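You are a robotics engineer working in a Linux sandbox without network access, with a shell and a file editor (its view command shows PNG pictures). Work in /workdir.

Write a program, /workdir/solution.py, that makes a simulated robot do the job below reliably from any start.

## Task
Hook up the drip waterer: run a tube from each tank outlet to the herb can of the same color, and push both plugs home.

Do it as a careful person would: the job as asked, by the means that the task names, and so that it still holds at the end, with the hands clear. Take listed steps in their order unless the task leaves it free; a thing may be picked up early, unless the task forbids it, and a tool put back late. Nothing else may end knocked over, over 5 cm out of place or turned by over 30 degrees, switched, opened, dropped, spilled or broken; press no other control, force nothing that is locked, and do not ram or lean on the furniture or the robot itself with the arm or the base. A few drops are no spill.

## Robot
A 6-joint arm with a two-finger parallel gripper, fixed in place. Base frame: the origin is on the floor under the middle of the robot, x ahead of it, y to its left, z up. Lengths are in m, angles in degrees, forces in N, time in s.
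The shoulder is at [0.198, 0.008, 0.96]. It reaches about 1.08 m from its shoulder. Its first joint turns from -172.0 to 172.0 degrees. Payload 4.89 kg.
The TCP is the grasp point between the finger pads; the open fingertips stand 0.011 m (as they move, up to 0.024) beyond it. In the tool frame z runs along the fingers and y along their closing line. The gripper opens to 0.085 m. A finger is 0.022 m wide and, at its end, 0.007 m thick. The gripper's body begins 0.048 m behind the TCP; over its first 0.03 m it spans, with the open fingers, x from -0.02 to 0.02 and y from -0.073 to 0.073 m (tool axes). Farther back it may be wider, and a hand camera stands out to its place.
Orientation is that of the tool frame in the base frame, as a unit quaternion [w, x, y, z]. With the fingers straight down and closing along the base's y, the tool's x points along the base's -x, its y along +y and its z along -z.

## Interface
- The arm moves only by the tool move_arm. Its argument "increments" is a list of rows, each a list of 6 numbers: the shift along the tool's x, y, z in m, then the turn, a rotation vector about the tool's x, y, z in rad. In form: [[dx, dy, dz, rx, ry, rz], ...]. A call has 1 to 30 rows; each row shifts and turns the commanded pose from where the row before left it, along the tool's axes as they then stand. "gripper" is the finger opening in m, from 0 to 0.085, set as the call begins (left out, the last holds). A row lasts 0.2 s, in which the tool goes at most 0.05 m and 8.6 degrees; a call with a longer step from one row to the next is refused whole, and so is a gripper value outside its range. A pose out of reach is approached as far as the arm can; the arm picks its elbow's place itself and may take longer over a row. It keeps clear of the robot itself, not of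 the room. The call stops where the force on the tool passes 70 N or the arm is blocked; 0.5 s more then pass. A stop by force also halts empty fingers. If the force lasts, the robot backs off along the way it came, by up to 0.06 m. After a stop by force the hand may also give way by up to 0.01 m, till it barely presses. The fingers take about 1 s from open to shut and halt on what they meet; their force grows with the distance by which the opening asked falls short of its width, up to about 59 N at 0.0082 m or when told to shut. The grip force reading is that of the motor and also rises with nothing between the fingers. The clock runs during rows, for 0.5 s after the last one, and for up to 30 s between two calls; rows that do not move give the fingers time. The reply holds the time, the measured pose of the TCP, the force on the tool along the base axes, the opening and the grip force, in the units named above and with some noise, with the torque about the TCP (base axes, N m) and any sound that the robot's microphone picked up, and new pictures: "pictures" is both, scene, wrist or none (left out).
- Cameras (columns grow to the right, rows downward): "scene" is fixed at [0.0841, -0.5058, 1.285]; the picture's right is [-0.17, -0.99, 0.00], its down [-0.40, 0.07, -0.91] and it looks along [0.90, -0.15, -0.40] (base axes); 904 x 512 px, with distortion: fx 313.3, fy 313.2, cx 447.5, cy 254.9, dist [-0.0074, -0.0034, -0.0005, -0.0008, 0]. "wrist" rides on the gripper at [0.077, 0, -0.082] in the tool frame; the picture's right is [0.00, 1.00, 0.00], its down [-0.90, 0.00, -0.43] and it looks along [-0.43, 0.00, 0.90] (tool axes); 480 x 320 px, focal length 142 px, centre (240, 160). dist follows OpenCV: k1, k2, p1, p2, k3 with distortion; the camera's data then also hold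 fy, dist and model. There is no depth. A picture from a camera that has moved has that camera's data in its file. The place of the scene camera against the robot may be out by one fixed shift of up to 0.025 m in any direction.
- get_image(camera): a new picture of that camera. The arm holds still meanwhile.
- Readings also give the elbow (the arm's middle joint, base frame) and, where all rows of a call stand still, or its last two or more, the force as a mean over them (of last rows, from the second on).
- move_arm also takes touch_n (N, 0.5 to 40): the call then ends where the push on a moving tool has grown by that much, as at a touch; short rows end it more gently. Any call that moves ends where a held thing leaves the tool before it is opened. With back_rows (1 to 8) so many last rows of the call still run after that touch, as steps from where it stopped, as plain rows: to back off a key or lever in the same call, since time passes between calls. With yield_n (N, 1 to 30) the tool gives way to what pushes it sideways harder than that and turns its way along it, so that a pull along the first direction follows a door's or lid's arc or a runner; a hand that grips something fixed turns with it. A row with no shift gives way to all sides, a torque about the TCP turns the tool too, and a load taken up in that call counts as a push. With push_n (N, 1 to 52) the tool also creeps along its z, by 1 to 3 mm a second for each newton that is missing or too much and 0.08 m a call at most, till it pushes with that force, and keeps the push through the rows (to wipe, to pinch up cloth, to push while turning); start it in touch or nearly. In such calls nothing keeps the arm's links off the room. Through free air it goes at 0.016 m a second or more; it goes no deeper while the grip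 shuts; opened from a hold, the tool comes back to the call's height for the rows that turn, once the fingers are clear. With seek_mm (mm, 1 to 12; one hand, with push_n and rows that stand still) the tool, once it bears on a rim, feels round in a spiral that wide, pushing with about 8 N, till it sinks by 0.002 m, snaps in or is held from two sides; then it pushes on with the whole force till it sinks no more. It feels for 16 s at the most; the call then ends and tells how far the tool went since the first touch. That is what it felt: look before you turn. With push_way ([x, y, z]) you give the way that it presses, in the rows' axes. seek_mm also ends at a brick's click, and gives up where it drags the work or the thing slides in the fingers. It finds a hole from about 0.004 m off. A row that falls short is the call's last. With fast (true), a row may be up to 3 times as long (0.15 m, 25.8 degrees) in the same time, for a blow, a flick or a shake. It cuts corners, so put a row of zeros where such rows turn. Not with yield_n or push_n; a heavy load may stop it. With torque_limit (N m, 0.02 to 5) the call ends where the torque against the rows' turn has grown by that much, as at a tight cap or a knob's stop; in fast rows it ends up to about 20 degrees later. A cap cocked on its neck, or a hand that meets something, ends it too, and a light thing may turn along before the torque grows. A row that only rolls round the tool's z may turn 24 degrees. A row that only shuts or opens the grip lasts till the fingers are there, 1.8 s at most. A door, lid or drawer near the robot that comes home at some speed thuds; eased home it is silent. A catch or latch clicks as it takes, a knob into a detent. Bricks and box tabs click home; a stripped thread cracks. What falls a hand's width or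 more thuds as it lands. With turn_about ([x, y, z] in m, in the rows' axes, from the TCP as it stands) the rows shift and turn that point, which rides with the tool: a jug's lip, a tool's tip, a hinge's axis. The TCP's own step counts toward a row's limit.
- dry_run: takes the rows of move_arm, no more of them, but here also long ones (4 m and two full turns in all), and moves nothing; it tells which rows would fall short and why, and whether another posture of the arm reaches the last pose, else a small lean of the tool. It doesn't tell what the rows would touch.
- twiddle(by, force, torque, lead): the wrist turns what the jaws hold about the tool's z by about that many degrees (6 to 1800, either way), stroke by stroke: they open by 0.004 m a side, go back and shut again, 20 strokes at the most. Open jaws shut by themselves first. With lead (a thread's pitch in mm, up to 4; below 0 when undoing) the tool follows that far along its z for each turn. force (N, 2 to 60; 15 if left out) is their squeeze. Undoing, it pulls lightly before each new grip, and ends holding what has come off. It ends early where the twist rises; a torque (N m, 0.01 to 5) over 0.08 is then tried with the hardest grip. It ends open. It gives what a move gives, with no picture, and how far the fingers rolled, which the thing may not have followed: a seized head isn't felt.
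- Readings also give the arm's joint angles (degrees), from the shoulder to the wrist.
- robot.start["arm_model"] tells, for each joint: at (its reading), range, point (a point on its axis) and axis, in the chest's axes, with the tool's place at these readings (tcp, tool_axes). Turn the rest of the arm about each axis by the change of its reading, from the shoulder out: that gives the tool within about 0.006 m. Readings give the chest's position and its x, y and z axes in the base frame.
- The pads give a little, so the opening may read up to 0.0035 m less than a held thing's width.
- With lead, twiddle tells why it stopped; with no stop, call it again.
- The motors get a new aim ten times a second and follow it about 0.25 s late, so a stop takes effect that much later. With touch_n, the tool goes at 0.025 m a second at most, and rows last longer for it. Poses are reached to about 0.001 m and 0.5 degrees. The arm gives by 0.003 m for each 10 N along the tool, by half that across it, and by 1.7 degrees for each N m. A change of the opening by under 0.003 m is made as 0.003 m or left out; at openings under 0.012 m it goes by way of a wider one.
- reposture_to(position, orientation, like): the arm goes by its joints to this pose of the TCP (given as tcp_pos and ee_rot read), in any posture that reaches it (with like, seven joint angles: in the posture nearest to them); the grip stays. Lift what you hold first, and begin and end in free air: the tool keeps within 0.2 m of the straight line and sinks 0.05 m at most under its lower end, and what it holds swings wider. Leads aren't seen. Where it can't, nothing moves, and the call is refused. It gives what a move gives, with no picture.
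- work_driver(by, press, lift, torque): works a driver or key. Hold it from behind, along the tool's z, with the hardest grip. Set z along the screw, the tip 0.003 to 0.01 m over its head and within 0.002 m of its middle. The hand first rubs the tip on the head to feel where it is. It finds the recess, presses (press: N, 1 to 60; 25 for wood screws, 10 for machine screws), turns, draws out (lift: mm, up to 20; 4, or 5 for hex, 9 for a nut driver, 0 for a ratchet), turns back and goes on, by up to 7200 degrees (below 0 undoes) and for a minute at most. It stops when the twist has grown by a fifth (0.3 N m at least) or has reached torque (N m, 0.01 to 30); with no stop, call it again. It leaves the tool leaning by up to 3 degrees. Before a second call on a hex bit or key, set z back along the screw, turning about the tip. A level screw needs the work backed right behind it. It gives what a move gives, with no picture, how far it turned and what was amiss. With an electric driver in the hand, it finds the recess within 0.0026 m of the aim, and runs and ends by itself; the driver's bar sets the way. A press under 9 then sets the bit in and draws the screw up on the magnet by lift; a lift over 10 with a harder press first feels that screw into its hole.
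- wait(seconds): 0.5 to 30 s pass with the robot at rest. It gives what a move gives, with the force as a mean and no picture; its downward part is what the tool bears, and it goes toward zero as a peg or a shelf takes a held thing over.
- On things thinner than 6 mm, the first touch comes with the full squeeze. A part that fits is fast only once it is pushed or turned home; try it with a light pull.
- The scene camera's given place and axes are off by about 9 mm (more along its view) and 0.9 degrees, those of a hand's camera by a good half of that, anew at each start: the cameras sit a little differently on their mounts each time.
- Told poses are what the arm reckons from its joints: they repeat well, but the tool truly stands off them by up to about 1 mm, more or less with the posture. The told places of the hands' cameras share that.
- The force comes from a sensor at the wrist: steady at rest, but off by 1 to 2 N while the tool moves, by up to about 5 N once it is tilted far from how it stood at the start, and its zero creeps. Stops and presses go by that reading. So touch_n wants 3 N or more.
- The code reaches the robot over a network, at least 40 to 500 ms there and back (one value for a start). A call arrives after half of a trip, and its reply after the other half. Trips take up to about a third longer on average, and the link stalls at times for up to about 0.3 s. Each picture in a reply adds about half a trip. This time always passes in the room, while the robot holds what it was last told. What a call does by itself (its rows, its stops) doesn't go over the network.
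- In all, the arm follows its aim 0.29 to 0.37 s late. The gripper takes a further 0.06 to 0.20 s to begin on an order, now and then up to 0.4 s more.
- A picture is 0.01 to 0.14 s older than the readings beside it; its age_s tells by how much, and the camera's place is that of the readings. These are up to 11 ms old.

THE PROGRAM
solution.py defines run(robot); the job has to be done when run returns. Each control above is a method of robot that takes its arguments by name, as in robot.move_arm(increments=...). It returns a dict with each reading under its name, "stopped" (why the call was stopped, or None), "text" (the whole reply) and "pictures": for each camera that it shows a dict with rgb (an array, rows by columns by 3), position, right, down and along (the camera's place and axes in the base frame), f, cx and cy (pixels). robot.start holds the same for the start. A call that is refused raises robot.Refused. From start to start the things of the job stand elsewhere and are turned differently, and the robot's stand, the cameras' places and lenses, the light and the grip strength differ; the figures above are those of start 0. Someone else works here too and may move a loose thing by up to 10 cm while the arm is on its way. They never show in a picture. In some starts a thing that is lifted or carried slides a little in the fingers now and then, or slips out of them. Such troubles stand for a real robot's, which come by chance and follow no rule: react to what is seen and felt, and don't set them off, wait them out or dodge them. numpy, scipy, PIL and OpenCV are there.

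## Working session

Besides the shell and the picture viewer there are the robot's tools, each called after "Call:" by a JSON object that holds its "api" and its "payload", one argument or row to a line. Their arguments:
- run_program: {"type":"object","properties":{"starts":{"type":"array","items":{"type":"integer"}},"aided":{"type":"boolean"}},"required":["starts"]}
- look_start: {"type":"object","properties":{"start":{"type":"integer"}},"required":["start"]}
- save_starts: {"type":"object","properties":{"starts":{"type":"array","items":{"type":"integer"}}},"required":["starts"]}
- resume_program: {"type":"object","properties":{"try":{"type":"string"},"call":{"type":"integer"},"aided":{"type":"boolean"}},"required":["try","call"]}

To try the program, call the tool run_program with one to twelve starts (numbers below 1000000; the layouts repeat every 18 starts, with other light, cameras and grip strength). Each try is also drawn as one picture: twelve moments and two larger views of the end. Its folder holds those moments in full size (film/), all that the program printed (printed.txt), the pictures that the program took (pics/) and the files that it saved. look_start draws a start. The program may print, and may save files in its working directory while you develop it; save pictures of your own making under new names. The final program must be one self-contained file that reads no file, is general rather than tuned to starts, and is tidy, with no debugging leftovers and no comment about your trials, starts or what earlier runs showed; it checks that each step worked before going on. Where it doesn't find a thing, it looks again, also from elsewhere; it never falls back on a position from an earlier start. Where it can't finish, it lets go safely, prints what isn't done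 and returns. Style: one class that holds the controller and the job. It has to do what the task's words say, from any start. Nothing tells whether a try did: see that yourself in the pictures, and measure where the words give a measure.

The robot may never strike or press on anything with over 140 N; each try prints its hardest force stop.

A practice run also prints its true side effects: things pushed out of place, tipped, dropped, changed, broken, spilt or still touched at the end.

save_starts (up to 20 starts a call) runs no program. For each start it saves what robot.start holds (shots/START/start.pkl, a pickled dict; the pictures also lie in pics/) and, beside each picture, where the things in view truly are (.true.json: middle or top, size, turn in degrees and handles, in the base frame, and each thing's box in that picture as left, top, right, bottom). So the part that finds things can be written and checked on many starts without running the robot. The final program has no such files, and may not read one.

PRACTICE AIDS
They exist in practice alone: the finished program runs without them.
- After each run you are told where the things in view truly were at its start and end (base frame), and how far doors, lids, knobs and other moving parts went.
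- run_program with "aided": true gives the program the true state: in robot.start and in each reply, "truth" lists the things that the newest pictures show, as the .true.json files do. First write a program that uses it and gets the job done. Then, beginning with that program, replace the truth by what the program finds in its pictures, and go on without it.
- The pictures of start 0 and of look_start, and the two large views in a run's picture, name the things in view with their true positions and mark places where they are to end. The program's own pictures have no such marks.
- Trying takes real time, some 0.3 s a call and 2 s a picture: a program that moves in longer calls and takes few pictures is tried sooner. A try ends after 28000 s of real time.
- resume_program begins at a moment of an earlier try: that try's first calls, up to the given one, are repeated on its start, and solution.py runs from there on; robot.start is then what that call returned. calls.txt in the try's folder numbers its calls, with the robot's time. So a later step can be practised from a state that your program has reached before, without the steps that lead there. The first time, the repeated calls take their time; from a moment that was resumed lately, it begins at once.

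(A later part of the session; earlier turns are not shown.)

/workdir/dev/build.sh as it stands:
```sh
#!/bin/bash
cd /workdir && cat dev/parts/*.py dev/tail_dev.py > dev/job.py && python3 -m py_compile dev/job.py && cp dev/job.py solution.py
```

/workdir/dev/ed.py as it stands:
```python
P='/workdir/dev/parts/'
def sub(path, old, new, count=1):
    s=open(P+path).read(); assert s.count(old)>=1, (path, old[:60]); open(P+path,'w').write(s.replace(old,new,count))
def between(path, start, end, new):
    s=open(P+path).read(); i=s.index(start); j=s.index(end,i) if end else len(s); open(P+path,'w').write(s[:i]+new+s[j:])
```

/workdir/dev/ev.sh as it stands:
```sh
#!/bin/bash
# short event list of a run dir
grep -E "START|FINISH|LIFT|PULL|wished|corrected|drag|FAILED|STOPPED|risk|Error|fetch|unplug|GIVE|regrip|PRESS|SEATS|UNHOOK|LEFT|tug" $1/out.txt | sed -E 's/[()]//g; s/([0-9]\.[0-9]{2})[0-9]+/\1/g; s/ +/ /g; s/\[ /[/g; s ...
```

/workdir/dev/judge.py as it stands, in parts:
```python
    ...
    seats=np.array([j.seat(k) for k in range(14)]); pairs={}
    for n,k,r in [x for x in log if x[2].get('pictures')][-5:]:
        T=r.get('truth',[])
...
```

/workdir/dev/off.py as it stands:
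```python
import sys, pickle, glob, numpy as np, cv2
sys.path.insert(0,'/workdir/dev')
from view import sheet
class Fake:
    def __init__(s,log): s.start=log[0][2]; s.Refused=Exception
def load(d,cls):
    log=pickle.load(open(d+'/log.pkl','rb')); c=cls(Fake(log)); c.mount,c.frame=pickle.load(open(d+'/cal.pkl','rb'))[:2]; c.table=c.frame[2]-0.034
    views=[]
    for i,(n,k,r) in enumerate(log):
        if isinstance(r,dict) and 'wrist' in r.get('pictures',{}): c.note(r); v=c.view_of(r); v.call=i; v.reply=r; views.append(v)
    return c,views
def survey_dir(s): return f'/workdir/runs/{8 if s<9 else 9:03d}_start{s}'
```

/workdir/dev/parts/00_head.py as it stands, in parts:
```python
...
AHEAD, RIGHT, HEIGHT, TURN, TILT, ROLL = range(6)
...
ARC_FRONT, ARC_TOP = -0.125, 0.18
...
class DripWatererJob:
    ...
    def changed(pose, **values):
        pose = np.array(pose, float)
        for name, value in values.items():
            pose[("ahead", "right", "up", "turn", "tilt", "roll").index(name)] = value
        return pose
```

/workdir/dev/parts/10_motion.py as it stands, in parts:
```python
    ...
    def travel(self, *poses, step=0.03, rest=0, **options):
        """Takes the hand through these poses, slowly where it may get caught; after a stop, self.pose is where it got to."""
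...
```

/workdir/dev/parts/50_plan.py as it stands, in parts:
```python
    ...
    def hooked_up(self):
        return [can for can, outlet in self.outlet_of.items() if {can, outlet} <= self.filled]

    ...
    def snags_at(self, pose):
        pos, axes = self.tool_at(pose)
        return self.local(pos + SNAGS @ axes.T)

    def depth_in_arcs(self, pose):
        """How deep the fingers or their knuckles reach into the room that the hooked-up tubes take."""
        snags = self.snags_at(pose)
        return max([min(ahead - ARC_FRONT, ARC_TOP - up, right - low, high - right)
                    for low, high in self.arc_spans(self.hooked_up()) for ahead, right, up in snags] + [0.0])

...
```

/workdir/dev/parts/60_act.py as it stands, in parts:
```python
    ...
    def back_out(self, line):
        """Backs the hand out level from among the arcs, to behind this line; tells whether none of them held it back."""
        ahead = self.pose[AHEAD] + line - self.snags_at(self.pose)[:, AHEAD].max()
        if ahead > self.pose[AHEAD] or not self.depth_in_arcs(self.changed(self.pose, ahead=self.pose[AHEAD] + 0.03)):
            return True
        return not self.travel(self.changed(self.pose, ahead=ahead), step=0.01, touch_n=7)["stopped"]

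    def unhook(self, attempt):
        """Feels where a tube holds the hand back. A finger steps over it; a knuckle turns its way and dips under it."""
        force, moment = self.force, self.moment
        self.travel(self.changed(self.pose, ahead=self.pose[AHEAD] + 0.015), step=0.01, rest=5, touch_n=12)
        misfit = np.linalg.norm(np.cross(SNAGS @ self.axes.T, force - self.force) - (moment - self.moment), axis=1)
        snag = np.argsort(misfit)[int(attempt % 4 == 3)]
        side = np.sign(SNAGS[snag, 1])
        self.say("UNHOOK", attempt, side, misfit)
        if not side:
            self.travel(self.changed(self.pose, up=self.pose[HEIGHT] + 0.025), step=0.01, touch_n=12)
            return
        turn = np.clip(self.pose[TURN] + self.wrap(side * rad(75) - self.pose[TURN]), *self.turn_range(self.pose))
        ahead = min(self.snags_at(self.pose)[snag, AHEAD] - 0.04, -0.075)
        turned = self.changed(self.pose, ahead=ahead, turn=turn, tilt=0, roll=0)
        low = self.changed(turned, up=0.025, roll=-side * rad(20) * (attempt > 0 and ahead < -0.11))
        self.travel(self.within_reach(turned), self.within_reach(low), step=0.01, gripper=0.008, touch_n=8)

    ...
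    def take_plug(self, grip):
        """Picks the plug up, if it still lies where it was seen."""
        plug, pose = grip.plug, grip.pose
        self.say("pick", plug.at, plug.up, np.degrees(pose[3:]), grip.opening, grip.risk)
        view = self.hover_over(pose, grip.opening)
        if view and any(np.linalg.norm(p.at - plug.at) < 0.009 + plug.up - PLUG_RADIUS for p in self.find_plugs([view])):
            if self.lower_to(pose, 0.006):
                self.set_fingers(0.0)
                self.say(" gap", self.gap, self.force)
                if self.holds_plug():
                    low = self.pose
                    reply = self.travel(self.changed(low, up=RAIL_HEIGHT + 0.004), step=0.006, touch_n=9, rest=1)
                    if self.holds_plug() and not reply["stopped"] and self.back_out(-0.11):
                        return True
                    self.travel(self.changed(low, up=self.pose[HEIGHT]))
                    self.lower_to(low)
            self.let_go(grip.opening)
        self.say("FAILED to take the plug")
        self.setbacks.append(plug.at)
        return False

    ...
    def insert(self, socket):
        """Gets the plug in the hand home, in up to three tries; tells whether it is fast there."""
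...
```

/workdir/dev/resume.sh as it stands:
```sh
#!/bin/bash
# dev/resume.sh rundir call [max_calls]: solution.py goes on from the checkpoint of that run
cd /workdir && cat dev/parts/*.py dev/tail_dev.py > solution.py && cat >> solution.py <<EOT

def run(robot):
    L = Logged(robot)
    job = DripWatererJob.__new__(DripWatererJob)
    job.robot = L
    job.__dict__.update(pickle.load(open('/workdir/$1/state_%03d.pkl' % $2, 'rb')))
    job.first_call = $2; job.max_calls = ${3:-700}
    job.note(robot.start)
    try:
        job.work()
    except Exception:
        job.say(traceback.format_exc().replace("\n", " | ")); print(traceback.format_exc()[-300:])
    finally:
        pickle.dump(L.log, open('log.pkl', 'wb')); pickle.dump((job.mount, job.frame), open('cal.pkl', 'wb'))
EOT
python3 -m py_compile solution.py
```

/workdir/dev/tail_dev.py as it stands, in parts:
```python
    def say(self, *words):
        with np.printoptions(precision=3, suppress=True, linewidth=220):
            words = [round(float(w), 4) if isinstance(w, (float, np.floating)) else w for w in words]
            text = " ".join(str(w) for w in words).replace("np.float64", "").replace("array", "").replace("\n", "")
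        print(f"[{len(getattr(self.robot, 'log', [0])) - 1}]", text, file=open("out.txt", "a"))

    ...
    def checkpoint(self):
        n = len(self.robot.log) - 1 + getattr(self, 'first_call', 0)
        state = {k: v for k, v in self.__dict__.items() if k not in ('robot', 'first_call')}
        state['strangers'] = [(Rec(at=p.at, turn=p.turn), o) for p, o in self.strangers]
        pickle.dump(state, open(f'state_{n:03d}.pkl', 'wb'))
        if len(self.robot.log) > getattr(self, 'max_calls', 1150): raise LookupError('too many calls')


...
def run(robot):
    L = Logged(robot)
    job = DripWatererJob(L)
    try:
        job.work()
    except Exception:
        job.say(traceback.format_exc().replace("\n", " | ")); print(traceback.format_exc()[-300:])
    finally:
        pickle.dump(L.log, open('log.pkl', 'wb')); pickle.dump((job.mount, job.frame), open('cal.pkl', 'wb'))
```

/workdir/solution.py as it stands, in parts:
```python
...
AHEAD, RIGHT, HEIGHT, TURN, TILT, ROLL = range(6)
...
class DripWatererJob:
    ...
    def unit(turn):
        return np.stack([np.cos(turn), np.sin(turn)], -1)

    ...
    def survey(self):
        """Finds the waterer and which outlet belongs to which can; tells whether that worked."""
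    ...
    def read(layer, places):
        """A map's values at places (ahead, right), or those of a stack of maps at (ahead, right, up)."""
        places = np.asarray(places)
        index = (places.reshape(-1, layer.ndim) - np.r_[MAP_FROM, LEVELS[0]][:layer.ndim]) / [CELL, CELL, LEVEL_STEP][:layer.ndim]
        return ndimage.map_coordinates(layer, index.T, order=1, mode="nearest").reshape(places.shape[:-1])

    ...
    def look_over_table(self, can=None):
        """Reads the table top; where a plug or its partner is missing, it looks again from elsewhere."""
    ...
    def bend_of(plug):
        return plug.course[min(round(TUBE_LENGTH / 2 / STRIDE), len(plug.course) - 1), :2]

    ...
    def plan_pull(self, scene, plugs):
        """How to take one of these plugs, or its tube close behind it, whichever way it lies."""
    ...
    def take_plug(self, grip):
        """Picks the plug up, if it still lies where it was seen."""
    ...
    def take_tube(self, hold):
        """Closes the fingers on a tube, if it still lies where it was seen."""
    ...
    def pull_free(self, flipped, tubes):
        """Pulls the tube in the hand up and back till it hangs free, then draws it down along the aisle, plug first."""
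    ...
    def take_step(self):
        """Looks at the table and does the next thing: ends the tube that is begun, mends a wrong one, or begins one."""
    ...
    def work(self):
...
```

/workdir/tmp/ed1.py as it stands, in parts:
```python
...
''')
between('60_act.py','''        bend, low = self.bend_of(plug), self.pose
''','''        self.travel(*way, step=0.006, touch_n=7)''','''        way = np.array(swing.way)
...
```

```bash
cd /workdir && cat > tmp/ed2.py <<'EOF'
import sys; sys.path.insert(0,'dev')
from ed import *
between('60_act.py','        ahead = self.pose[AHEAD] + line','    def unhook','''        snags = self.snags_at(self.pose)
        way = snags[:, AHEAD].max() - line
        if way < 0.001 or snags[:, HEIGHT].min() > ARC_TOP or not self.hooked_up():
            return True
        return not self.travel(self.changed(self.pose, ahead=self.pose[AHEAD] - way), step=0.01, touch_n=7)["stopped"]

''')
sub('60_act.py','not reply["stopped"] and self.back_out(-0.11):','not reply["stopped"] and (not self.depth_in_arcs(self.pose) or self.back_out(-0.11)):')
EOF
python3 tmp/ed2.py && dev/build.sh && dev/resume.sh runs/025_start25 399 500
```

```text
(no output)
```

Call:
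{"api": "resume_program", "payload": {
  "try": "025_start25",
  "call": 399,
  "aided": true
}}

```text
start 25: the program ran to its end; ended at 1770 s after 259 calls; force stops 0; side effects: none; picture: runs/028_start25/film.png
truly, at the start (base frame, m): drip tube middle [0.528, -0.038, 0.743]; tube plug middle [0.627, -0.079, 0.747], turned -124.0 degrees; tube plug middle [0.605, -0.113, 0.747], turned -124.0 degrees; drip tube middle [0.539, -0.203, 0.743]; tube plug middle [0.643, -0.175, 0.747], turned -85.0 degrees; tube plug middle [0.646, -0.215, 0.747], turned -85.0 degrees; drip tube middle [0.484, -0.294, 0.743]; tube plug middle [0.573, -0.234, 0.747], turned -67.0 degrees; tube plug middle [0.589, -0.271, 0.747], turned -67.0 degrees; drip tube middle [0.474, -0.38, 0.744]; tube plug middle [0.568, -0.333, 0.747], turned -74.0 degrees; tube plug middle [0.58, -0.362, 0.748], turned -71.0 degrees; drip tube middle [0.519, -0.415, 0.744]; tube plug middle [0.628, -0.435, 0.747], turned -108.0 degrees; tube plug middle [0.605, -0.474, 0.747], turned -111.0 degrees; drip tube middle [0.542, -0.56, 0.743]
truly, at the end (base frame, m): drip tube middle [0.653, -0.161, 0.837]; tube plug middle [0.77, -0.163, 0.898], turned -90.0 degrees; tube plug middle [0.67, -0.227, 0.774], turned -90.0 degrees; drip tube middle [0.653, -0.487, 0.84]; tube plug middle [0.77, -0.547, 0.898], turned -91.0 degrees; tube plug middle [0.67, -0.419, 0.774], turned -90.0 degrees; drip tube middle [0.665, -0.374, 0.83]; tube plug middle [0.77, -0.419, 0.898], turned -91.0 degrees; tube plug middle [0.67, -0.291, 0.774], turned -89.0 degrees; drip tube middle [0.643, -0.24, 0.845]; tube plug middle [0.77, -0.291, 0.898], turned -90.0 degrees; tube plug middle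 [0.669, -0.163, 0.774], turned -89.0 degrees; drip tube middle [0.646, -0.276, 0.842]; tube plug middle [0.67, -0.355, 0.774], turned -91.0 degrees; tube plug middle [0.77, -0.227, 0.898], turned -90.0 degrees; drip tube middle [0.655, -0.411, 0.841]
All tubes are hooked up.
```

```bash
cd /workdir; head -8 runs/028_start25/out.txt | cut -c1-160; dev/ev.sh runs/028_start25 60 50; python3 dev/judge.py runs/028_start25; python3 dev/ins.py runs/028_start25
```

```text
[1] STOPPED [-0.089  0.154  0.038 -0.199  0.     0.   ] [ 6.1  1.4 -4.7] stopped in row 2: the force on the tool changed by as much a
[2] UNHOOK 0 1.0 [0.828 0.142 0.595]
[12] look 4 costs [14. 13.] doubt [0.3 0.3] top [0.006 0.007] under [((0.22), (0.1)), ((0.2), (0.1))]
[12] START 5 7.865 under 1
[12] pick [-0.03   0.207] 0.0075 [-7.706 18.     0.   ] 0.03 0.0
[17]  gap 0.0149 [-0.6  -0.25  0.15]
[21]  before 5 0.0149 0.9262 -2.0 0.8
[24]   seek  it sank and bears again, or is held from  [-4.85   1.112  0.12 ] [0.0056, -0.0019, 0.0006]
[1] STOPPED [-.08 .15 .03 -.19 0. 0.] [6.1 1.4 -4.7] stopped | [2] UNHOOK 0 1.0 [.82 .14 .59] | [12] S 5 7.86 under 1 | [42] F 5 [-.05 .20] .44 | [42] risk 8.84 | [42] drag -.02 [-.05 .20] 49.59 [0. 0.] 20.0 1.02 | [46] STOPPED [-.09 .16 .01 .84 0. 0.] [-.8 .9 2.8] stopped i | [48] FAILED to take the tube | [57] F 5 [-.05 .20] .38 | [57] risk 8.73 | [57] drag -.02 [-.05 .20] 51.76 [0. 0.] 20.0 1.01 | [61] STOPPED [-.09 .15 .01 .82 0. 0.] [-.5 .7 1.9] stopped i | [64] FAILED to take the tube | [73] F 5 [-.05 .20] .44 | [73] risk 7.65 | [73] drag -.01 [-.05 .20] 52.91 [0. 0.] 20.0 2.03 | [77] STOPPED [-.1 .14 .01 .85 0. 0.] [1.3 .9 3.7] stopped in | [79] FAILED to take the tube | [88] F 5 [-.04 .20] .24 | [88] risk 6.82 | [88] drag -.01 [-.04 .20] 54.49 [0. 0.] 65.0 3.18 | [92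] STOPPED [-.11 .12 .01 .78 0. 0.] [.1 1.2 3.1] stopped i | [94] STOPPED [-.11 .13 .01 .93 0. 0.] [3.3 1.5 1.1] stopped  | [96] STOPPED [-.11 .13 .01 .93 0. 0.] [1.9 1.1 1.6] stopped  | [107] F 5 [-.04 .20] .07 | [107] risk 6.45 | [107] drag -.01 [-.04 .20] 58.76 [0. 0.] 65.0 3.17 | [111] STOPPED [-.08 .14 .01 .89 0. 0.] [.8 1.3 2.6] stopped  | [113] FAILED to take the tube | [122] F 5 [-.03 .20] .03 | [150] wished [-.04 .16] 3.67 inf best [-.13 .23] 6.75 | [150] drag [-.04 .16] 30.04 [-.02 -.01] 20.0 .84 | [169] S 6 4.61 | [196] F 6 [-.03 .12] .00 | [196] risk inf | [196] drag [-.03 .12] -16.34 [0. -0.] -38.0 1.19 | [215] F 6 [-.15 .03] .00 | [237] tug [8.69 .78 -.76] | [241] regrip .01 | [258] SEATS [1.23 .41 -.61 .61 -.41 -.41 .20 1.75 1.45 1.46  | 
028_start25 calls 260 pairs seen 5 bad [] hard [] heard [] other []
4 tries; Counter({('sank', '-', 'snap'): 2, ('none', '-', 'snap'): 1, ('none', 'regrip', 'snap'): 1})
```

```bash
cd /workdir && dev/build.sh && rm -rf keep/parts_v6 && cp -r dev/parts keep/parts_v6
```

```text
(no output)
```

Call:
{"api": "run_program", "payload": {
  "starts": [36,37,40,43,46,48,49,50,52,53,41,44],
  "aided": true
}}

```text
start 36: the program ran to its end; ended at 1491 s after 510 calls; force stops 0; side effects: none; picture: runs/029_start36/film.png
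truly, at the start (base frame, m): drip tube middle [0.51, 0.044, 0.743]; tube plug middle [0.615, 0.024, 0.747], turned -111.0 degrees; tube plug middle [0.601, -0.014, 0.747], turned -111.0 degrees; drip tube middle [0.534, -0.17, 0.743]; tube plug middle [0.626, -0.115, 0.747], turned -70.0 degrees; tube plug middle [0.64, -0.153, 0.747], turned -70.0 degrees; drip tube middle [0.466, -0.236, 0.743]; tube plug middle [0.569, -0.206, 0.747], turned -84.0 degrees; tube plug middle [0.573, -0.246, 0.747], turned -84.0 degrees; drip tube middle [0.555, -0.298, 0.745]; tube plug middle [0.642, -0.234, 0.747], turned -62.0 degrees; tube plug middle [0.658, -0.27, 0.747], turned -64.0 degrees; drip tube middle [0.549, -0.368, 0.744]; tube plug middle [0.652, -0.375, 0.747], turned -107.0 degrees; tube plug middle [0.65, -0.414, 0.747], turned -105.0 degrees; drip tube middle [0.449, -0.514, 0.743]
truly, at the end (base frame, m): drip tube middle [0.651, -0.191, 0.843]; tube plug middle [0.77, -0.241, 0.898], turned -91.0 degrees; tube plug middle [0.67, -0.113, 0.774], turned -89.0 degrees; drip tube middle [0.654, -0.11, 0.834]; tube plug middle [0.77, -0.113, 0.898], turned -90.0 degrees; tube plug middle [0.67, -0.177, 0.774], turned -90.0 degrees; drip tube middle [0.658, -0.342, 0.836]; tube plug middle [0.67, -0.241, 0.774], turned -90.0 degrees; tube plug middle [0.77, -0.369, 0.898], turned -90.0 degrees; drip tube middle [0.636, -0.217, 0.832]; tube plug middle [0.77, -0.178, 0.898], turned -88.0 degrees; tube plug middle [0.67, -0.305, 0.774], turned -90.0 degrees; drip tube middle [0.657, -0.47, 0.837]; tube plug middle [0.67, -0.369, 0.774], turned -89.0 degrees; tube plug middle [0.77, -0.497, 0.898], turned -89.0 degrees; drip tube middle [0.641, -0.351, 0.84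]
All tubes are hooked up.

start 37: the program ran to its end; ended at 1628 s after 523 calls; force stops 0; side effects: none; picture: runs/029_start37/film.png
truly, at the start (base frame, m): drip tube middle [0.377, -0.319, 0.744]; tube plug middle [0.435, -0.407, 0.748], turned -157.0 degrees; tube plug middle [0.407, -0.422, 0.747], turned -154.0 degrees; drip tube middle [0.442, -0.399, 0.743]; tube plug middle [0.521, -0.471, 0.747], turned -144.0 degrees; tube plug middle [0.49, -0.496, 0.747], turned -143.0 degrees; drip tube middle [0.227, -0.53, 0.743]; tube plug middle [0.333, -0.537, 0.747], turned -99.0 degrees; tube plug middle [0.326, -0.576, 0.747], turned -99.0 degrees; drip tube middle [0.147, -0.563, 0.746]; tube plug middle [0.253, -0.589, 0.747], turned 82.0 degrees; tube plug middle [0.237, -0.603, 0.749], turned 56.0 degrees; drip tube middle [0.109, -0.607, 0.743]; tube plug middle [0.211, -0.632, 0.747], turned -119.0 degrees; tube plug middle [0.191, -0.685, 0.747], turned -124.0 degrees; drip tube middle [0.046, -0.586, 0.744]
truly, at the end (base frame, m): drip tube middle [0.413, -0.507, 0.836]; tube plug middle [0.5, -0.588, 0.898], turned -135.0 degrees; tube plug middle [0.384, -0.563, 0.774], turned -135.0 degrees; drip tube middle [0.353, -0.556, 0.842]; tube plug middle [0.41, -0.679, 0.898], turned -135.0 degrees; tube plug middle [0.429, -0.518, 0.774], turned -134.0 degrees; drip tube middle [0.275, -0.657, 0.839]; tube plug middle [0.319, -0.77, 0.898], turned -136.0 degrees; tube plug middle [0.339, -0.609, 0.774], turned -134.0 degrees; drip tube middle [0.173, -0.722, 0.85]; tube plug middle [0.158, -0.789, 0.774], turned 44.0 degrees; tube plug middle [0.274, -0.815, 0.898], turned 44.0 degrees; drip tube middle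 [0.247, -0.656, 0.836]; tube plug middle [0.203, -0.744, 0.774], turned 44.0 degrees; tube plug middle [0.365, -0.724, 0.898], turned 44.0 degrees; drip tube middle [0.33, -0.576, 0.845]
All tubes are hooked up.

start 40: the program ran to its end; ended at 1523 s after 570 calls; force stops 0; side effects: none; picture: runs/029_start40/film.png
truly, at the start (base frame, m): drip tube middle [0.673, 0.21, 0.743]; tube plug middle [0.779, 0.196, 0.747], turned -108.0 degrees; tube plug middle [0.767, 0.158, 0.747], turned -108.0 degrees; drip tube middle [0.586, -0.007, 0.743]; tube plug middle [0.676, 0.051, 0.747], turned -68.0 degrees; tube plug middle [0.691, 0.014, 0.747], turned -68.0 degrees; drip tube middle [0.55, -0.111, 0.743]; tube plug middle [0.634, -0.044, 0.747], turned -63.0 degrees; tube plug middle [0.653, -0.08, 0.747], turned -63.0 degrees; drip tube middle [0.532, -0.196, 0.744]; tube plug middle [0.619, -0.134, 0.747], turned -64.0 degrees; tube plug middle [0.63, -0.157, 0.748], turned -58.0 degrees; drip tube middle [0.567, -0.221, 0.744]; tube plug middle [0.674, -0.218, 0.747], turned -99.0 degrees; tube plug middle [0.669, -0.254, 0.747], turned -98.0 degrees; drip tube middle [0.564, -0.349, 0.745]
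truly, at the end (base frame, m): drip tube middle [0.702, -0.043, 0.841]; tube plug middle [0.82, -0.091, 0.898], turned -91.0 degrees; tube plug middle [0.72, 0.037, 0.774], turned -89.0 degrees; drip tube middle [0.703, 0.036, 0.841]; tube plug middle [0.819, 0.037, 0.898], turned -90.0 degrees; tube plug middle [0.72, -0.027, 0.774], turned -90.0 degrees; drip tube middle [0.718, -0.192, 0.823]; tube plug middle [0.72, -0.091, 0.774], turned -90.0 degrees; tube plug middle [0.82, -0.219, 0.898], turned -90.0 degrees; drip tube middle [0.711, -0.301, 0.835]; tube plug middle [0.82, -0.347, 0.898], turned -91.0 degrees; tube plug middle [0.72, -0.219, 0.774], turned -89.0 degrees; drip tube middle [0.691, -0.076, 0.844]; tube plug middle [0.72, -0.155, 0.774], turned -91.0 degrees; tube plug middle [0.82, -0.027, 0.898], turned -90.0 degrees; drip tube middle [0.696, -0.192, 0.827]
All tubes are hooked up.

start 43: the program ran to its end; ended at 1465 s after 506 calls; force stops 0; side effects: none; picture: runs/029_start43/film.png
truly, at the start (base frame, m): drip tube middle [0.528, -0.038, 0.743]; tube plug middle [0.627, -0.079, 0.747], turned -124.0 degrees; tube plug middle [0.605, -0.113, 0.747], turned -124.0 degrees; drip tube middle [0.539, -0.203, 0.743]; tube plug middle [0.643, -0.175, 0.747], turned -85.0 degrees; tube plug middle [0.646, -0.215, 0.747], turned -85.0 degrees; drip tube middle [0.484, -0.294, 0.743]; tube plug middle [0.573, -0.234, 0.747], turned -67.0 degrees; tube plug middle [0.589, -0.271, 0.747], turned -67.0 degrees; drip tube middle [0.474, -0.38, 0.744]; tube plug middle [0.568, -0.333, 0.747], turned -74.0 degrees; tube plug middle [0.58, -0.362, 0.748], turned -71.0 degrees; drip tube middle [0.519, -0.415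, 0.744]; tube plug middle [0.628, -0.435, 0.747], turned -108.0 degrees; tube plug middle [0.605, -0.474, 0.747], turned -111.0 degrees; drip tube middle [0.542, -0.56, 0.743]
truly, at the end (base frame, m): drip tube middle [0.653, -0.161, 0.837]; tube plug middle [0.77, -0.163, 0.898], turned -90.0 degrees; tube plug middle [0.67, -0.227, 0.774], turned -91.0 degrees; drip tube middle [0.636, -0.394, 0.832]; tube plug middle [0.77, -0.355, 0.898], turned -90.0 degrees; tube plug middle [0.67, -0.483, 0.774], turned -90.0 degrees; drip tube middle [0.663, -0.373, 0.834]; tube plug middle [0.77, -0.419, 0.898], turned -91.0 degrees; tube plug middle [0.67, -0.291, 0.774], turned -89.0 degrees; drip tube middle [0.644, -0.245, 0.846]; tube plug middle [0.67, -0.163, 0.774], turned 91.0 degrees; tube plug middle [0.77, -0.291, 0.898], turned 90.0 degrees; drip tube middle [0.647, -0.268, 0.833]; tube plug middle [0.67, -0.355, 0.774], turned -91.0 degrees; tube plug middle [0.77, -0.227, 0.897], turned -90.0 degrees; drip tube middle [0.659, -0.52, 0.833]
All tubes are hooked up.

start 46: the program ran to its end; ended at 1557 s after 543 calls; force stops 0; side effects: none; picture: runs/029_start46/film.png
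truly, at the start (base frame, m): drip tube middle [0.535, 0.448, 0.743]; tube plug middle [0.636, 0.483, 0.747], turned -81.0 degrees; tube plug middle [0.642, 0.444, 0.747], turned -81.0 degrees; drip tube middle [0.528, 0.373, 0.743]; tube plug middle [0.631, 0.404, 0.747], turned -84.0 degrees; tube plug middle [0.635, 0.364, 0.747], turned -84.0 degrees; drip tube middle [0.547, 0.264, 0.744]; tube plug middle [0.638, 0.323, 0.748], turned -68.0 degrees; tube plug middle [0.654, 0.281, 0.748], turned -68.0 degrees; drip tube middle [0.588, 0.254, 0.745]; tube plug middle [0.696, 0.232, 0.747], turned -113.0 degrees; tube plug middle [0.668, 0.18, 0.747], turned -122.0 degrees; drip tube middle [0.556, 0.169, 0.743]; tube plug middle [0.654, 0.126, 0.747], turned -125.0 degrees; tube plug middle [0.631, 0.093, 0.747], turned -125.0 degrees; drip tube middle [0.527, -0.015, 0.743]
truly, at the end (base frame, m): drip tube middle [0.692, 0.304, 0.842]; tube plug middle [0.82, 0.259, 0.898], turned -90.0 degrees; tube plug middle [0.72, 0.387, 0.774], turned -89.0 degrees; drip tube middle [0.71, 0.296, 0.831]; tube plug middle [0.82, 0.323, 0.898], turned -90.0 degrees; tube plug middle [0.72, 0.195, 0.774], turned -90.0 degrees; drip tube middle [0.705, 0.395, 0.838]; tube plug middle [0.72, 0.323, 0.774], turned 90.0 degrees; tube plug middle [0.82, 0.387, 0.898], turned 90.0 degrees; drip tube middle [0.687, 0.168, 0.83]; tube plug middle [0.72, 0.259, 0.774], turned -89.0 degrees; tube plug middle [0.82, 0.13, 0.898], turned -88.0 degrees; drip tube middle [0.694, 0.042, 0.835]; tube plug middle [0.82, 0.003, 0.898], turned -91.0 degrees; tube plug middle [0.72, 0.131, 0.774], turned -89.0 degrees; drip tube middle [0.711, 0.147, 0.836]
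All tubes are hooked up.

start 48: the program ran to its end; ended at 1809 s after 666 calls; force stops 0; side effects: none; picture: runs/029_start48/film.png
truly, at the start (base frame, m): drip tube middle [0.284, 0.442, 0.744]; tube plug middle [0.37, 0.511, 0.747], turned -61.0 degrees; tube plug middle [0.393, 0.451, 0.748], turned -75.0 degrees; drip tube middle [0.381, 0.458, 0.743]; tube plug middle [0.452, 0.534, 0.747], turned -58.0 degrees; tube plug middle [0.486, 0.499, 0.747], turned -59.0 degrees; drip tube middle [0.484, 0.353, 0.746]; tube plug middle [0.526, 0.451, 0.747], turned 160.0 degrees; tube plug middle [0.545, 0.433, 0.749], turned 135.0 degrees; drip tube middle [0.51, 0.353, 0.749]; tube plug middle [0.595, 0.406, 0.748], turned 131.0 degrees; tube plug middle [0.614, 0.375, 0.747], turned 95.0 degrees; drip tube middle [0.61, 0.187, 0.743]; tube plug middle [0.657, 0.282, 0.747], turned -37.0 degrees; tube plug middle [0.689, 0.261, 0.747], turned -38.0 degrees; drip tube middle [0.594, 0.122, 0.745]
truly, at the end (base frame, m): drip tube middle [0.647, 0.332, 0.842]; tube plug middle [0.77, 0.39, 0.898], turned -45.0 degrees; tube plug middle [0.609, 0.409, 0.774], turned -44.0 degrees; drip tube middle [0.579, 0.432, 0.821]; tube plug middle [0.634, 0.525, 0.898], turned -45.0 degrees; tube plug middle [0.654, 0.364, 0.774], turned -45.0 degrees; drip tube middle [0.736, 0.24, 0.849]; tube plug middle [0.699, 0.318, 0.774], turned 136.0 degrees; tube plug middle [0.86, 0.299, 0.898], turned 135.0 degrees; drip tube middle [0.705, 0.334, 0.835]; tube plug middle [0.725, 0.435, 0.898], turned 135.0 degrees; tube plug middle [0.744, 0.274, 0.774], turned 134.0 degrees; drip tube middle [0.558, 0.413, 0.831]; tube plug middle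 [0.518, 0.5, 0.774], turned -45.0 degrees; tube plug middle [0.679, 0.48, 0.898], turned -46.0 degrees; drip tube middle [0.514, 0.481, 0.847]
All tubes are hooked up.

start 49: the program ran to its end; ended at 1500 s after 519 calls; force stops 0; side effects: none; picture: runs/029_start49/film.png
truly, at the start (base frame, m): drip tube middle [0.142, 0.361, 0.743]; tube plug middle [0.094, 0.457, 0.747], turned 16.0 degrees; tube plug middle [0.132, 0.468, 0.747], turned 16.0 degrees; drip tube middle [0.144, 0.492, 0.743]; tube plug middle [0.073, 0.576, 0.747], turned 13.0 degrees; tube plug middle [0.112, 0.585, 0.747], turned 13.0 degrees; drip tube middle [0.237, 0.578, 0.743]; tube plug middle [0.145, 0.634, 0.747], turned 48.0 degrees; tube plug middle [0.172, 0.664, 0.747], turned 48.0 degrees; drip tube middle [0.34, 0.582, 0.743]; tube plug middle [0.26, 0.654, 0.747], turned 38.0 degrees; tube plug middle [0.292, 0.678, 0.747], turned 38.0 degrees; drip tube middle [0.438, 0.68, 0.743]; tube plug middle [0.334, 0.706, 0.747], turned 66.0 degrees; tube plug middle [0.35, 0.742, 0.747], turned 66.0 degrees; drip tube middle [0.355, 0.71, 0.744]
truly, at the end (base frame, m): drip tube middle [0.078, 0.575, 0.838]; tube plug middle [-0.005, 0.66, 0.898], turned 45.0 degrees; tube plug middle [0.111, 0.634, 0.774], turned 44.0 degrees; drip tube middle [0.226, 0.734, 0.827]; tube plug middle [0.176, 0.84, 0.898], turned 44.0 degrees; tube plug middle [0.157, 0.68, 0.774], turned 46.0 degrees; drip tube middle [0.137, 0.645, 0.831]; tube plug middle [0.04, 0.705, 0.898], turned 45.0 degrees; tube plug middle [0.202, 0.725, 0.774], turned 45.0 degrees; drip tube middle [0.153, 0.629, 0.831]; tube plug middle [0.066, 0.589, 0.774], turned 45.0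 degrees; tube plug middle [0.086, 0.75, 0.898], turned 45.0 degrees; drip tube middle [0.318, 0.792, 0.838]; tube plug middle [0.221, 0.886, 0.898], turned 45.0 degrees; tube plug middle [0.337, 0.86, 0.774], turned 45.0 degrees; drip tube middle [0.266, 0.748, 0.852]
All tubes are hooked up.

start 50: the program ran to its end; ended at 1594 s after 540 calls; force stops 0; side effects: none; picture: runs/029_start50/film.png
truly, at the start (base frame, m): drip tube middle [0.732, -0.471, 0.743]; tube plug middle [0.787, -0.56, 0.747], turned -162.0 degrees; tube plug middle [0.751, -0.579, 0.747], turned -161.0 degrees; drip tube middle [0.667, -0.44, 0.744]; tube plug middle [0.682, -0.543, 0.747], turned 179.0 degrees; tube plug middle [0.661, -0.547, 0.747], turned -175.0 degrees; drip tube middle [0.531, -0.37, 0.745]; tube plug middle [0.577, -0.467, 0.747], turned -170.0 degrees; tube plug middle [0.526, -0.48, 0.747], turned -170.0 degrees; drip tube middle [0.5, -0.363, 0.745]; tube plug middle [0.464, -0.464, 0.748], turned 148.0 degrees; tube plug middle [0.431, -0.444, 0.747], turned 150.0 degrees; drip tube middle [0.351, -0.357, 0.743]; tube plug middle [0.386, -0.459, 0.747], turned -172.0 degrees; tube plug middle [0.346, -0.465, 0.747], turned -172.0 degrees; drip tube middle [0.154, -0.516, 0.743]
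truly, at the end (base frame, m): drip tube middle [0.641, -0.553, 0.834]; tube plug middle [0.637, -0.67, 0.898], turned 180.0 degrees; tube plug middle [0.573, -0.57, 0.774], turned 179.0 degrees; drip tube middle [0.554, -0.542, 0.842]; tube plug middle [0.509, -0.67, 0.898], turned 180.0 degrees; tube plug middle [0.637, -0.57, 0.774], turned -179.0 degrees; drip tube middle [0.545, -0.552, 0.846]; tube plug middle [0.573, -0.67, 0.898], turned 179.0 degrees; tube plug middle [0.445, -0.57, 0.774], turned 179.0 degrees; drip tube middle [0.42, -0.537, 0.829]; tube plug middle [0.509, -0.57, 0.774], turned -179.0 degrees; tube plug middle [0.381, -0.67, 0.898], turned 180.0 degrees; drip tube middle [0.298, -0.542, 0.84]; tube plug middle [0.253, -0.67, 0.898], turned 179.0 degrees; tube plug middle [0.381, -0.57, 0.774], turned -179.0 degrees; drip tube middle [0.307, -0.546, 0.849]
All tubes are hooked up.

start 52: the program ran to its end; ended at 1512 s after 561 calls; force stops 0; side effects: none; picture: runs/029_start52/film.png
truly, at the start (base frame, m): drip tube middle [0.284, 0.628, 0.743]; tube plug middle [0.385, 0.663, 0.747], turned -82.0 degrees; tube plug middle [0.391, 0.623, 0.747], turned -82.0 degrees; drip tube middle [0.295, 0.43, 0.743]; tube plug middle [0.37, 0.507, 0.747], turned -55.0 degrees; tube plug middle [0.393, 0.474, 0.747], turned -55.0 degrees; drip tube middle [0.383, 0.433, 0.744]; tube plug middle [0.47, 0.499, 0.747], turned -68.0 degrees; tube plug middle [0.485, 0.462, 0.747], turned -68.0 degrees; drip tube middle [0.439, 0.331, 0.744]; tube plug middle [0.517, 0.4, 0.747], turned -58.0 degrees; tube plug middle [0.529, 0.388, 0.748], turned -51.0 degrees; drip tube middle [0.511, 0.339, 0.743]; tube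 plug middle [0.613, 0.385, 0.747], turned -75.0 degrees; tube plug middle [0.615, 0.336, 0.747], turned -76.0 degrees; drip tube middle [0.59, 0.2, 0.743]
truly, at the end (base frame, m): drip tube middle [0.487, 0.492, 0.841]; tube plug middle [0.609, 0.55, 0.898], turned -45.0 degrees; tube plug middle [0.448, 0.57, 0.774], turned -44.0 degrees; drip tube middle [0.434, 0.558, 0.839]; tube plug middle [0.518, 0.641, 0.898], turned -45.0 degrees; tube plug middle [0.493, 0.525, 0.774], turned -46.0 degrees; drip tube middle [0.591, 0.417, 0.834]; tube plug middle [0.699, 0.46, 0.898], turned -46.0 degrees; tube plug middle [0.538, 0.48, 0.774], turned -44.0 degrees; drip tube middle [0.588, 0.39, 0.825]; tube plug middle [0.654, 0.505, 0.898], turned -45.0 degrees; tube plug middle [0.674, 0.344, 0.774], turned -45.0 degrees; drip tube middle [0.651, 0.319, 0.837]; tube plug middle [0.745, 0.414, 0.898], turned -43.0 degrees; tube plug middle [0.719, 0.299, 0.774], turned -45.0 degrees; drip tube middle [0.505, 0.472, 0.843]
All tubes are hooked up.

start 53: the program ran to its end; ended at 1652 s after 548 calls; force stops 0; side effects: none; picture: runs/029_start53/film.png
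truly, at the start (base frame, m): drip tube middle [0.561, -0.236, 0.743]; tube plug middle [0.667, -0.251, 0.747], turned -109.0 degrees; tube plug middle [0.654, -0.289, 0.747], turned -109.0 degrees; drip tube middle [0.472, -0.281, 0.743]; tube plug middle [0.548, -0.357, 0.747], turned -146.0 degrees; tube plug middle [0.515, -0.38, 0.747], turned -146.0 degrees; drip tube middle [0.358, -0.31, 0.744]; tube plug middle [0.436, -0.381, 0.747], turned -142.0 degrees; tube plug middle [0.414, -0.401, 0.747], turned -140.0 degrees; drip tube middle [0.382, -0.377, 0.744]; tube plug middle [0.471, -0.438, 0.747], turned -134.0 degrees; tube plug middle [0.456, -0.448, 0.747], turned -123.0 degrees; drip tube middle [0.342, -0.426, 0.745]; tube plug middle [0.395, -0.521, 0.747], turned -159.0 degrees; tube plug middle [0.36, -0.528, 0.747], turned -158.0 degrees; drip tube middle [0.167, -0.714, 0.743]
truly, at the end (base frame, m): drip tube middle [0.493, -0.415, 0.841]; tube plug middle [0.551, -0.538, 0.898], turned -136.0 degrees; tube plug middle [0.57, -0.377, 0.774], turned -134.0 degrees; drip tube middle [0.402, -0.505, 0.842]; tube plug middle [0.461, -0.628, 0.898], turned -136.0 degrees; tube plug middle [0.48, -0.467, 0.774], turned -134.0 degrees; drip tube middle [0.558, -0.374, 0.846]; tube plug middle [0.526, -0.422, 0.774], turned -135.0 degrees; tube plug middle [0.641, -0.447, 0.898], turned -134.0 degrees; drip tube middle [0.499, -0.436, 0.83]; tube plug middle [0.596, -0.492, 0.898], turned -135.0 degrees; tube plug middle [0.435, -0.512, 0.774], turned -135.0 degrees; drip tube middle [0.312, -0.597, 0.841]; tube plug middle [0.37, -0.719, 0.898], turned -136.0 degrees; tube plug middle [0.389, -0.558, 0.774], turned -134.0 degrees; drip tube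 middle [0.318, -0.603, 0.85]
All tubes are hooked up.

start 41: the program ran to its end; ended at 1395 s after 485 calls; force stops 0; side effects: none; picture: runs/029_start41/film.png
truly, at the start (base frame, m): drip tube middle [0.433, -0.285, 0.743]; tube plug middle [0.484, -0.38, 0.747], turned -163.0 degrees; tube plug middle [0.445, -0.392, 0.747], turned -163.0 degrees; drip tube middle [0.325, -0.366, 0.743]; tube plug middle [0.41, -0.431, 0.747], turned -137.0 degrees; tube plug middle [0.381, -0.458, 0.747], turned -137.0 degrees; drip tube middle [0.27, -0.397, 0.743]; tube plug middle [0.345, -0.482, 0.747], turned -149.0 degrees; tube plug middle [0.282, -0.504, 0.747], turned -159.0 degrees; drip tube middle [0.239, -0.505, 0.743]; tube plug middle [0.323, -0.571, 0.747], turned -138.0 degrees; tube plug middle [0.293, -0.599, 0.747], turned -140.0 degrees; drip tube middle [0.121, -0.53, 0.743]; tube plug middle [0.209, -0.591, 0.747], turned -136.0 degrees; tube plug middle [0.18, -0.619, 0.747], turned -136.0 degrees; drip tube middle [0.126, -0.633, 0.743]
truly, at the end (base frame, m): drip tube middle [0.386, -0.521, 0.842]; tube plug middle [0.445, -0.644, 0.898], turned -136.0 degrees; tube plug middle [0.464, -0.483, 0.774], turned -134.0 degrees; drip tube middle [0.296, -0.613, 0.84]; tube plug middle [0.354, -0.735, 0.898], turned -135.0 degrees; tube plug middle [0.374, -0.573, 0.774], turned -134.0 degrees; drip tube middle [0.392, -0.54, 0.83]; tube plug middle [0.49, -0.599, 0.898], turned -135.0 degrees; tube plug middle [0.329, -0.619, 0.774], turned -135.0 degrees; drip tube middle [0.218, -0.715, 0.835]; tube plug middle [0.264, -0.825, 0.898], turned -136.0 degrees; tube plug middle [0.283, -0.664, 0.774], turned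 -134.0 degrees; drip tube middle [0.448, -0.481, 0.846]; tube plug middle [0.419, -0.528, 0.774], turned -136.0 degrees; tube plug middle [0.535, -0.554, 0.898], turned -134.0 degrees; drip tube middle [0.274, -0.632, 0.844]
All tubes are hooked up.

start 44: the program ran to its end; ended at 1603 s after 501 calls; force stops 0; side effects: none; picture: runs/029_start44/film.png
truly, at the start (base frame, m): drip tube middle [0.611, 0.136, 0.743]; tube plug middle [0.718, 0.121, 0.747], turned -109.0 degrees; tube plug middle [0.705, 0.083, 0.747], turned -109.0 degrees; drip tube middle [0.528, 0.048, 0.743]; tube plug middle [0.635, 0.046, 0.747], turned -101.0 degrees; tube plug middle [0.628, 0.007, 0.747], turned -101.0 degrees; drip tube middle [0.53, -0.095, 0.743]; tube plug middle [0.628, -0.052, 0.747], turned -77.0 degrees; tube plug middle [0.638, -0.091, 0.747], turned -77.0 degrees; drip tube middle [0.592, -0.175, 0.743]; tube plug middle [0.694, -0.14, 0.747], turned -82.0 degrees; tube plug middle [0.699, -0.18, 0.747], turned -82.0 degrees; drip tube middle [0.567, -0.239, 0.743]; tube plug middle [0.674, -0.237, 0.747], turned -100.0 degrees; tube plug middle [0.667, -0.277, 0.747], turned -100.0 degrees; drip tube middle [0.666, -0.408, 0.743]
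truly, at the end (base frame, m): drip tube middle [0.703, -0.044, 0.839]; tube plug middle [0.82, -0.091, 0.898], turned -91.0 degrees; tube plug middle [0.72, 0.037, 0.774], turned -89.0 degrees; drip tube middle [0.703, 0.033, 0.841]; tube plug middle [0.82, 0.037, 0.898], turned -90.0 degrees; tube plug middle [0.72, -0.027, 0.774], turned -90.0 degrees; drip tube middle [0.684, -0.288, 0.841]; tube plug middle [0.82, -0.283, 0.898], turned -90.0 degrees; tube plug middle [0.72, -0.347, 0.774], turned -90.0 degrees; drip tube middle [0.725, -0.192, 0.817]; tube plug middle [0.719, -0.091, 0.774], turned -89.0 degrees; tube plug middle [0.82, -0.219, 0.898], turned -90.0 degrees; drip tube middle [0.693, -0.075, 0.843]; tube plug middle [0.72, -0.155, 0.774], turned -91.0 degrees; tube plug middle [0.82, -0.027, 0.898], turned -89.0 degrees; drip tube middle [0.716, -0.191, 0.828]
All tubes are hooked up.
```

```bash
cd /workdir; python3 dev/judge.py runs/029_start* | cut -c1-250; python3 dev/ins.py runs/029_start*; for d in runs/029_start*; do echo "$d: $(grep -oE 'LIFT|PULL|drag|FAILED to (take the tube|take the plug|plug in)|unplug|PRESS|UNHOOK [0-9] [-0-9.]+|LEFT|corrected|tug' $d/out.txt | sort | uniq -c | awk '{$1=$1; printf "%s, ", $0}')"; done; grep -h SEATS runs/029_start*/out.txt | cut -c1-110
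```

```text
029_start36 calls 511 pairs seen 5 bad [] hard [] heard [] other []
029_start37 calls 524 pairs seen 5 bad [] hard [] heard [] other []
029_start40 calls 571 pairs seen 5 bad [] hard [] heard [] other []
029_start41 calls 486 pairs seen 5 bad [] hard [] heard [] other []
029_start43 calls 507 pairs seen 5 bad [] hard [] heard [] other []
029_start44 calls 502 pairs seen 5 bad [] hard [] heard [] other []
029_start46 calls 544 pairs seen 5 bad [] hard [] heard [] other []
029_start48 calls 667 pairs seen 5 bad [] hard [] heard [] other []
029_start49 calls 520 pairs seen 5 bad [] hard [] heard [] other []
029_start50 calls 541 pairs seen 5 bad [] hard [] heard [] other []
029_start52 calls 562 pairs seen 5 bad [] hard [] heard [] other []
029_start53 calls 549 pairs seen 5 bad [] hard [] heard [] other []
169 tries; Counter({('sank', '-', 'snap'): 92, ('none', '-', 'snap'): 55, ('sank', 'regrip', 'snap'): 15, ('none', 'regrip', 'snap'): 6, ('none', '-', 'NO'): 1})
029_start53 [448] s 7 score 0.89 -4.0 0.4 none [-9.298, -3.383, 5.663]  F 49 d -5.4
runs/029_start36: 2 LIFT, 1 drag, 
runs/029_start37: 1 LIFT, 1 corrected, 3 drag, 1 tug, 
runs/029_start40: 1 LIFT, 4 drag, 1 tug, 
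runs/029_start41: 1 drag, 
runs/029_start43: 1 LIFT, 2 drag, 
runs/029_start44: 1 drag, 
runs/029_start46: 2 LIFT, 2 drag, 1 tug, 
runs/029_start48: 3 LIFT, 2 corrected, 3 drag, 1 tug, 
runs/029_start49: 2 drag, 
runs/029_start50: 1 LIFT, 1 corrected, 4 drag, 
runs/029_start52: 2 FAILED to take the tube, 4 drag, 2 tug, 
runs/029_start53: 2 LIFT, 1 corrected, 1 drag, 
[509] SEATS [ 1.033  0.    -0.413  0.275 -0.413 -2.064  0.413  2.709  1.806  2.006  1.405  0.602  1.505 -0.602
[522] SEATS [ 1.861  1.034 -0.827  1.24  -0.689 -1.241 -0.207  2.348  2.055  2.937  0.877  0.982  0.589  0.001
[569] SEATS [ 1.443  1.855 -0.687  1.237 -0.     0.    -0.825  2.111  2.714  2.716  0.906  0.202  0.302 -0.001
[484] SEATS [ 1.235  0.412 -2.745  1.03  -0.275 -0.824  0.     1.492  2.388  2.389 -0.897  0.6    0.899  0.   
[505] SEATS [ 1.436  0.82  -1.026  0.41   0.137 -1.231  0.     2.38   2.677  2.779 -0.893  0.     1.189  0.896
[500] SEATS [ 1.853  1.235 -0.275  1.235 -0.137 -0.823  0.206  1.806  2.408  2.415 -0.603  0.201  1.202  0.   
[542] SEATS [ 1.239  0.619 -2.478  0.826 -0.826 -0.826 -0.413  0.598  2.1    2.201  0.998  0.797  1.493 -0.298
[665] SEATS [ 1.436  0.41  -0.547  1.231 -0.274 -0.411 -0.411  2.59   2.015  2.303  0.862 -0.289  1.153  0.576
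[518] SEATS [ 1.648  1.03  -2.882  1.235 -0.206 -0.823  0.     3.315  2.408  2.804  1.003  0.899  1.202  0.299
[539] SEATS [ 1.239  0.826 -0.964  0.55  -0.619 -1.239 -0.206  2.086  2.682  2.783  0.893  0.     1.49  -0.597
[560] SEATS [ 1.235  0.206 -0.618  0.824 -0.137 -1.853  0.412  1.48   2.073  2.169  0.79   0.986  0.592  0.   
[547] SEATS [ 0.821  0.205 -1.231  0.616 -0.616 -1.232  0.     2.928  1.756  2.63   0.782 -0.586  0.877  0.881
```

```bash
cd /workdir && python3 - <<'EOF'
s=open('dev/judge.py').read().replace("[x for x in log if x[2].get('pictures')][-5:]","[x for x in log if x[2].get('pictures')]")
open('dev/judge.py','w').write(s)
EOF
python3 dev/judge.py runs/029_start* | cut -c1-70
cat > tmp/e_pull.py <<'EOF'

def experiment(j):
    j.survey()
    while len(j.hooked_up()) < 5 and len(j.robot.log) < 560:
        j.checkpoint(); before = set(j.filled); j.take_step(); j.in_vain = j.in_vain + 1 if j.filled == before else 0
    orig = j.plan_lane
    def lane(tubes):
        return orig(tubes)
    j.plan_lane = lane
    travel = j.travel
    def spy(*poses, **kw):
        if kw.get('rest') == 10:
            travel(j.pose, rest=8, pictures='wrist'); j.say('TOP', j.pose)
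            travel(j.changed(j.pose, ahead=j.pose[AHEAD] + 0.04), rest=8, pictures='wrist'); j.say('TOP2', j.pose)
        return travel(*poses, **kw)
    j.travel = spy
    for k in range(4):
        scene = j.look_over_table()
        plugs = sorted(scene.loose, key=lambda p: p.at[RIGHT])
        pulls = [j.plan_pull(scene, [p]) for p in plugs]
        pulls = [p for p in pulls if p.risk < 4]
        if not pulls: break
        pull = pulls[(k * 3 + 1) % len(pulls)]
        p = pull.plug
        side = np.sign((j.bend_of(p) - p.at) @ j.unit(p.turn + np.pi / 2) * 0 + (p.partner.at - j.bend_of(p)) @ np.array([-(p.at - j.bend_of(p))[1], (p.at - j.bend_of(p))[0]])) if p.partner else 0
        j.say('XPULL', p.at, np.degrees(p.turn), 'side', side, 'flipped', pull.flipped, pull.behind)
        if j.take_tube(pull) if pull.behind else j.take_plug(pull):
            j.pull_free(pull.flipped, [t for t in scene.tubes if t is not p.tube])
    j.travel = travel; j.last_can = None
    j.work()
EOF
cat dev/exp.sh; cat dev/parts/*.py dev/tail_dev.py | sed 's/^        job.work()$/        experiment(job)/' > solution.py && cat tmp/e_pull.py >> solution.py && python3 -m py_compile solution.py
```

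```text
029_start36 calls 511 pairs seen 5 bad [] hard [] heard [] other []
029_start37 calls 524 pairs seen 5 bad [] hard [] heard [] other []
029_start40 calls 571 pairs seen 5 bad [] hard [] heard [] other []
029_start41 calls 486 pairs seen 5 bad [] hard [] heard [] other []
029_start43 calls 507 pairs seen 5 bad [] hard [] heard [] other []
029_start44 calls 502 pairs seen 5 bad [] hard [] heard [] other []
029_start46 calls 544 pairs seen 5 bad [] hard [] heard [] other []
029_start48 calls 667 pairs seen 5 bad [] hard [] heard [] other []
029_start49 calls 520 pairs seen 5 bad [] hard [] heard [] other []
029_start50 calls 541 pairs seen 5 bad [] hard [] heard [] other []
029_start52 calls 562 pairs seen 5 bad [] hard [] heard [] other []
029_start53 calls 549 pairs seen 5 bad [] hard [] heard [] other []
#!/bin/bash
# dev/exp.sh expfile: solution.py runs experiment(job) from the start
cd /workdir && dev/build.sh && sed -i 's/^        job.work()$/        experiment(job)/' solution.py && cat >> solution.py <<EOT

def plugs_true(job, reply):
    return [job.local(np.array(t['centre'])) for t in reply.get('truth', []) if t['name'] == 'tube plug']
EOT
cat $1 >> solution.py; python3 -m py_compile solution.py
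```

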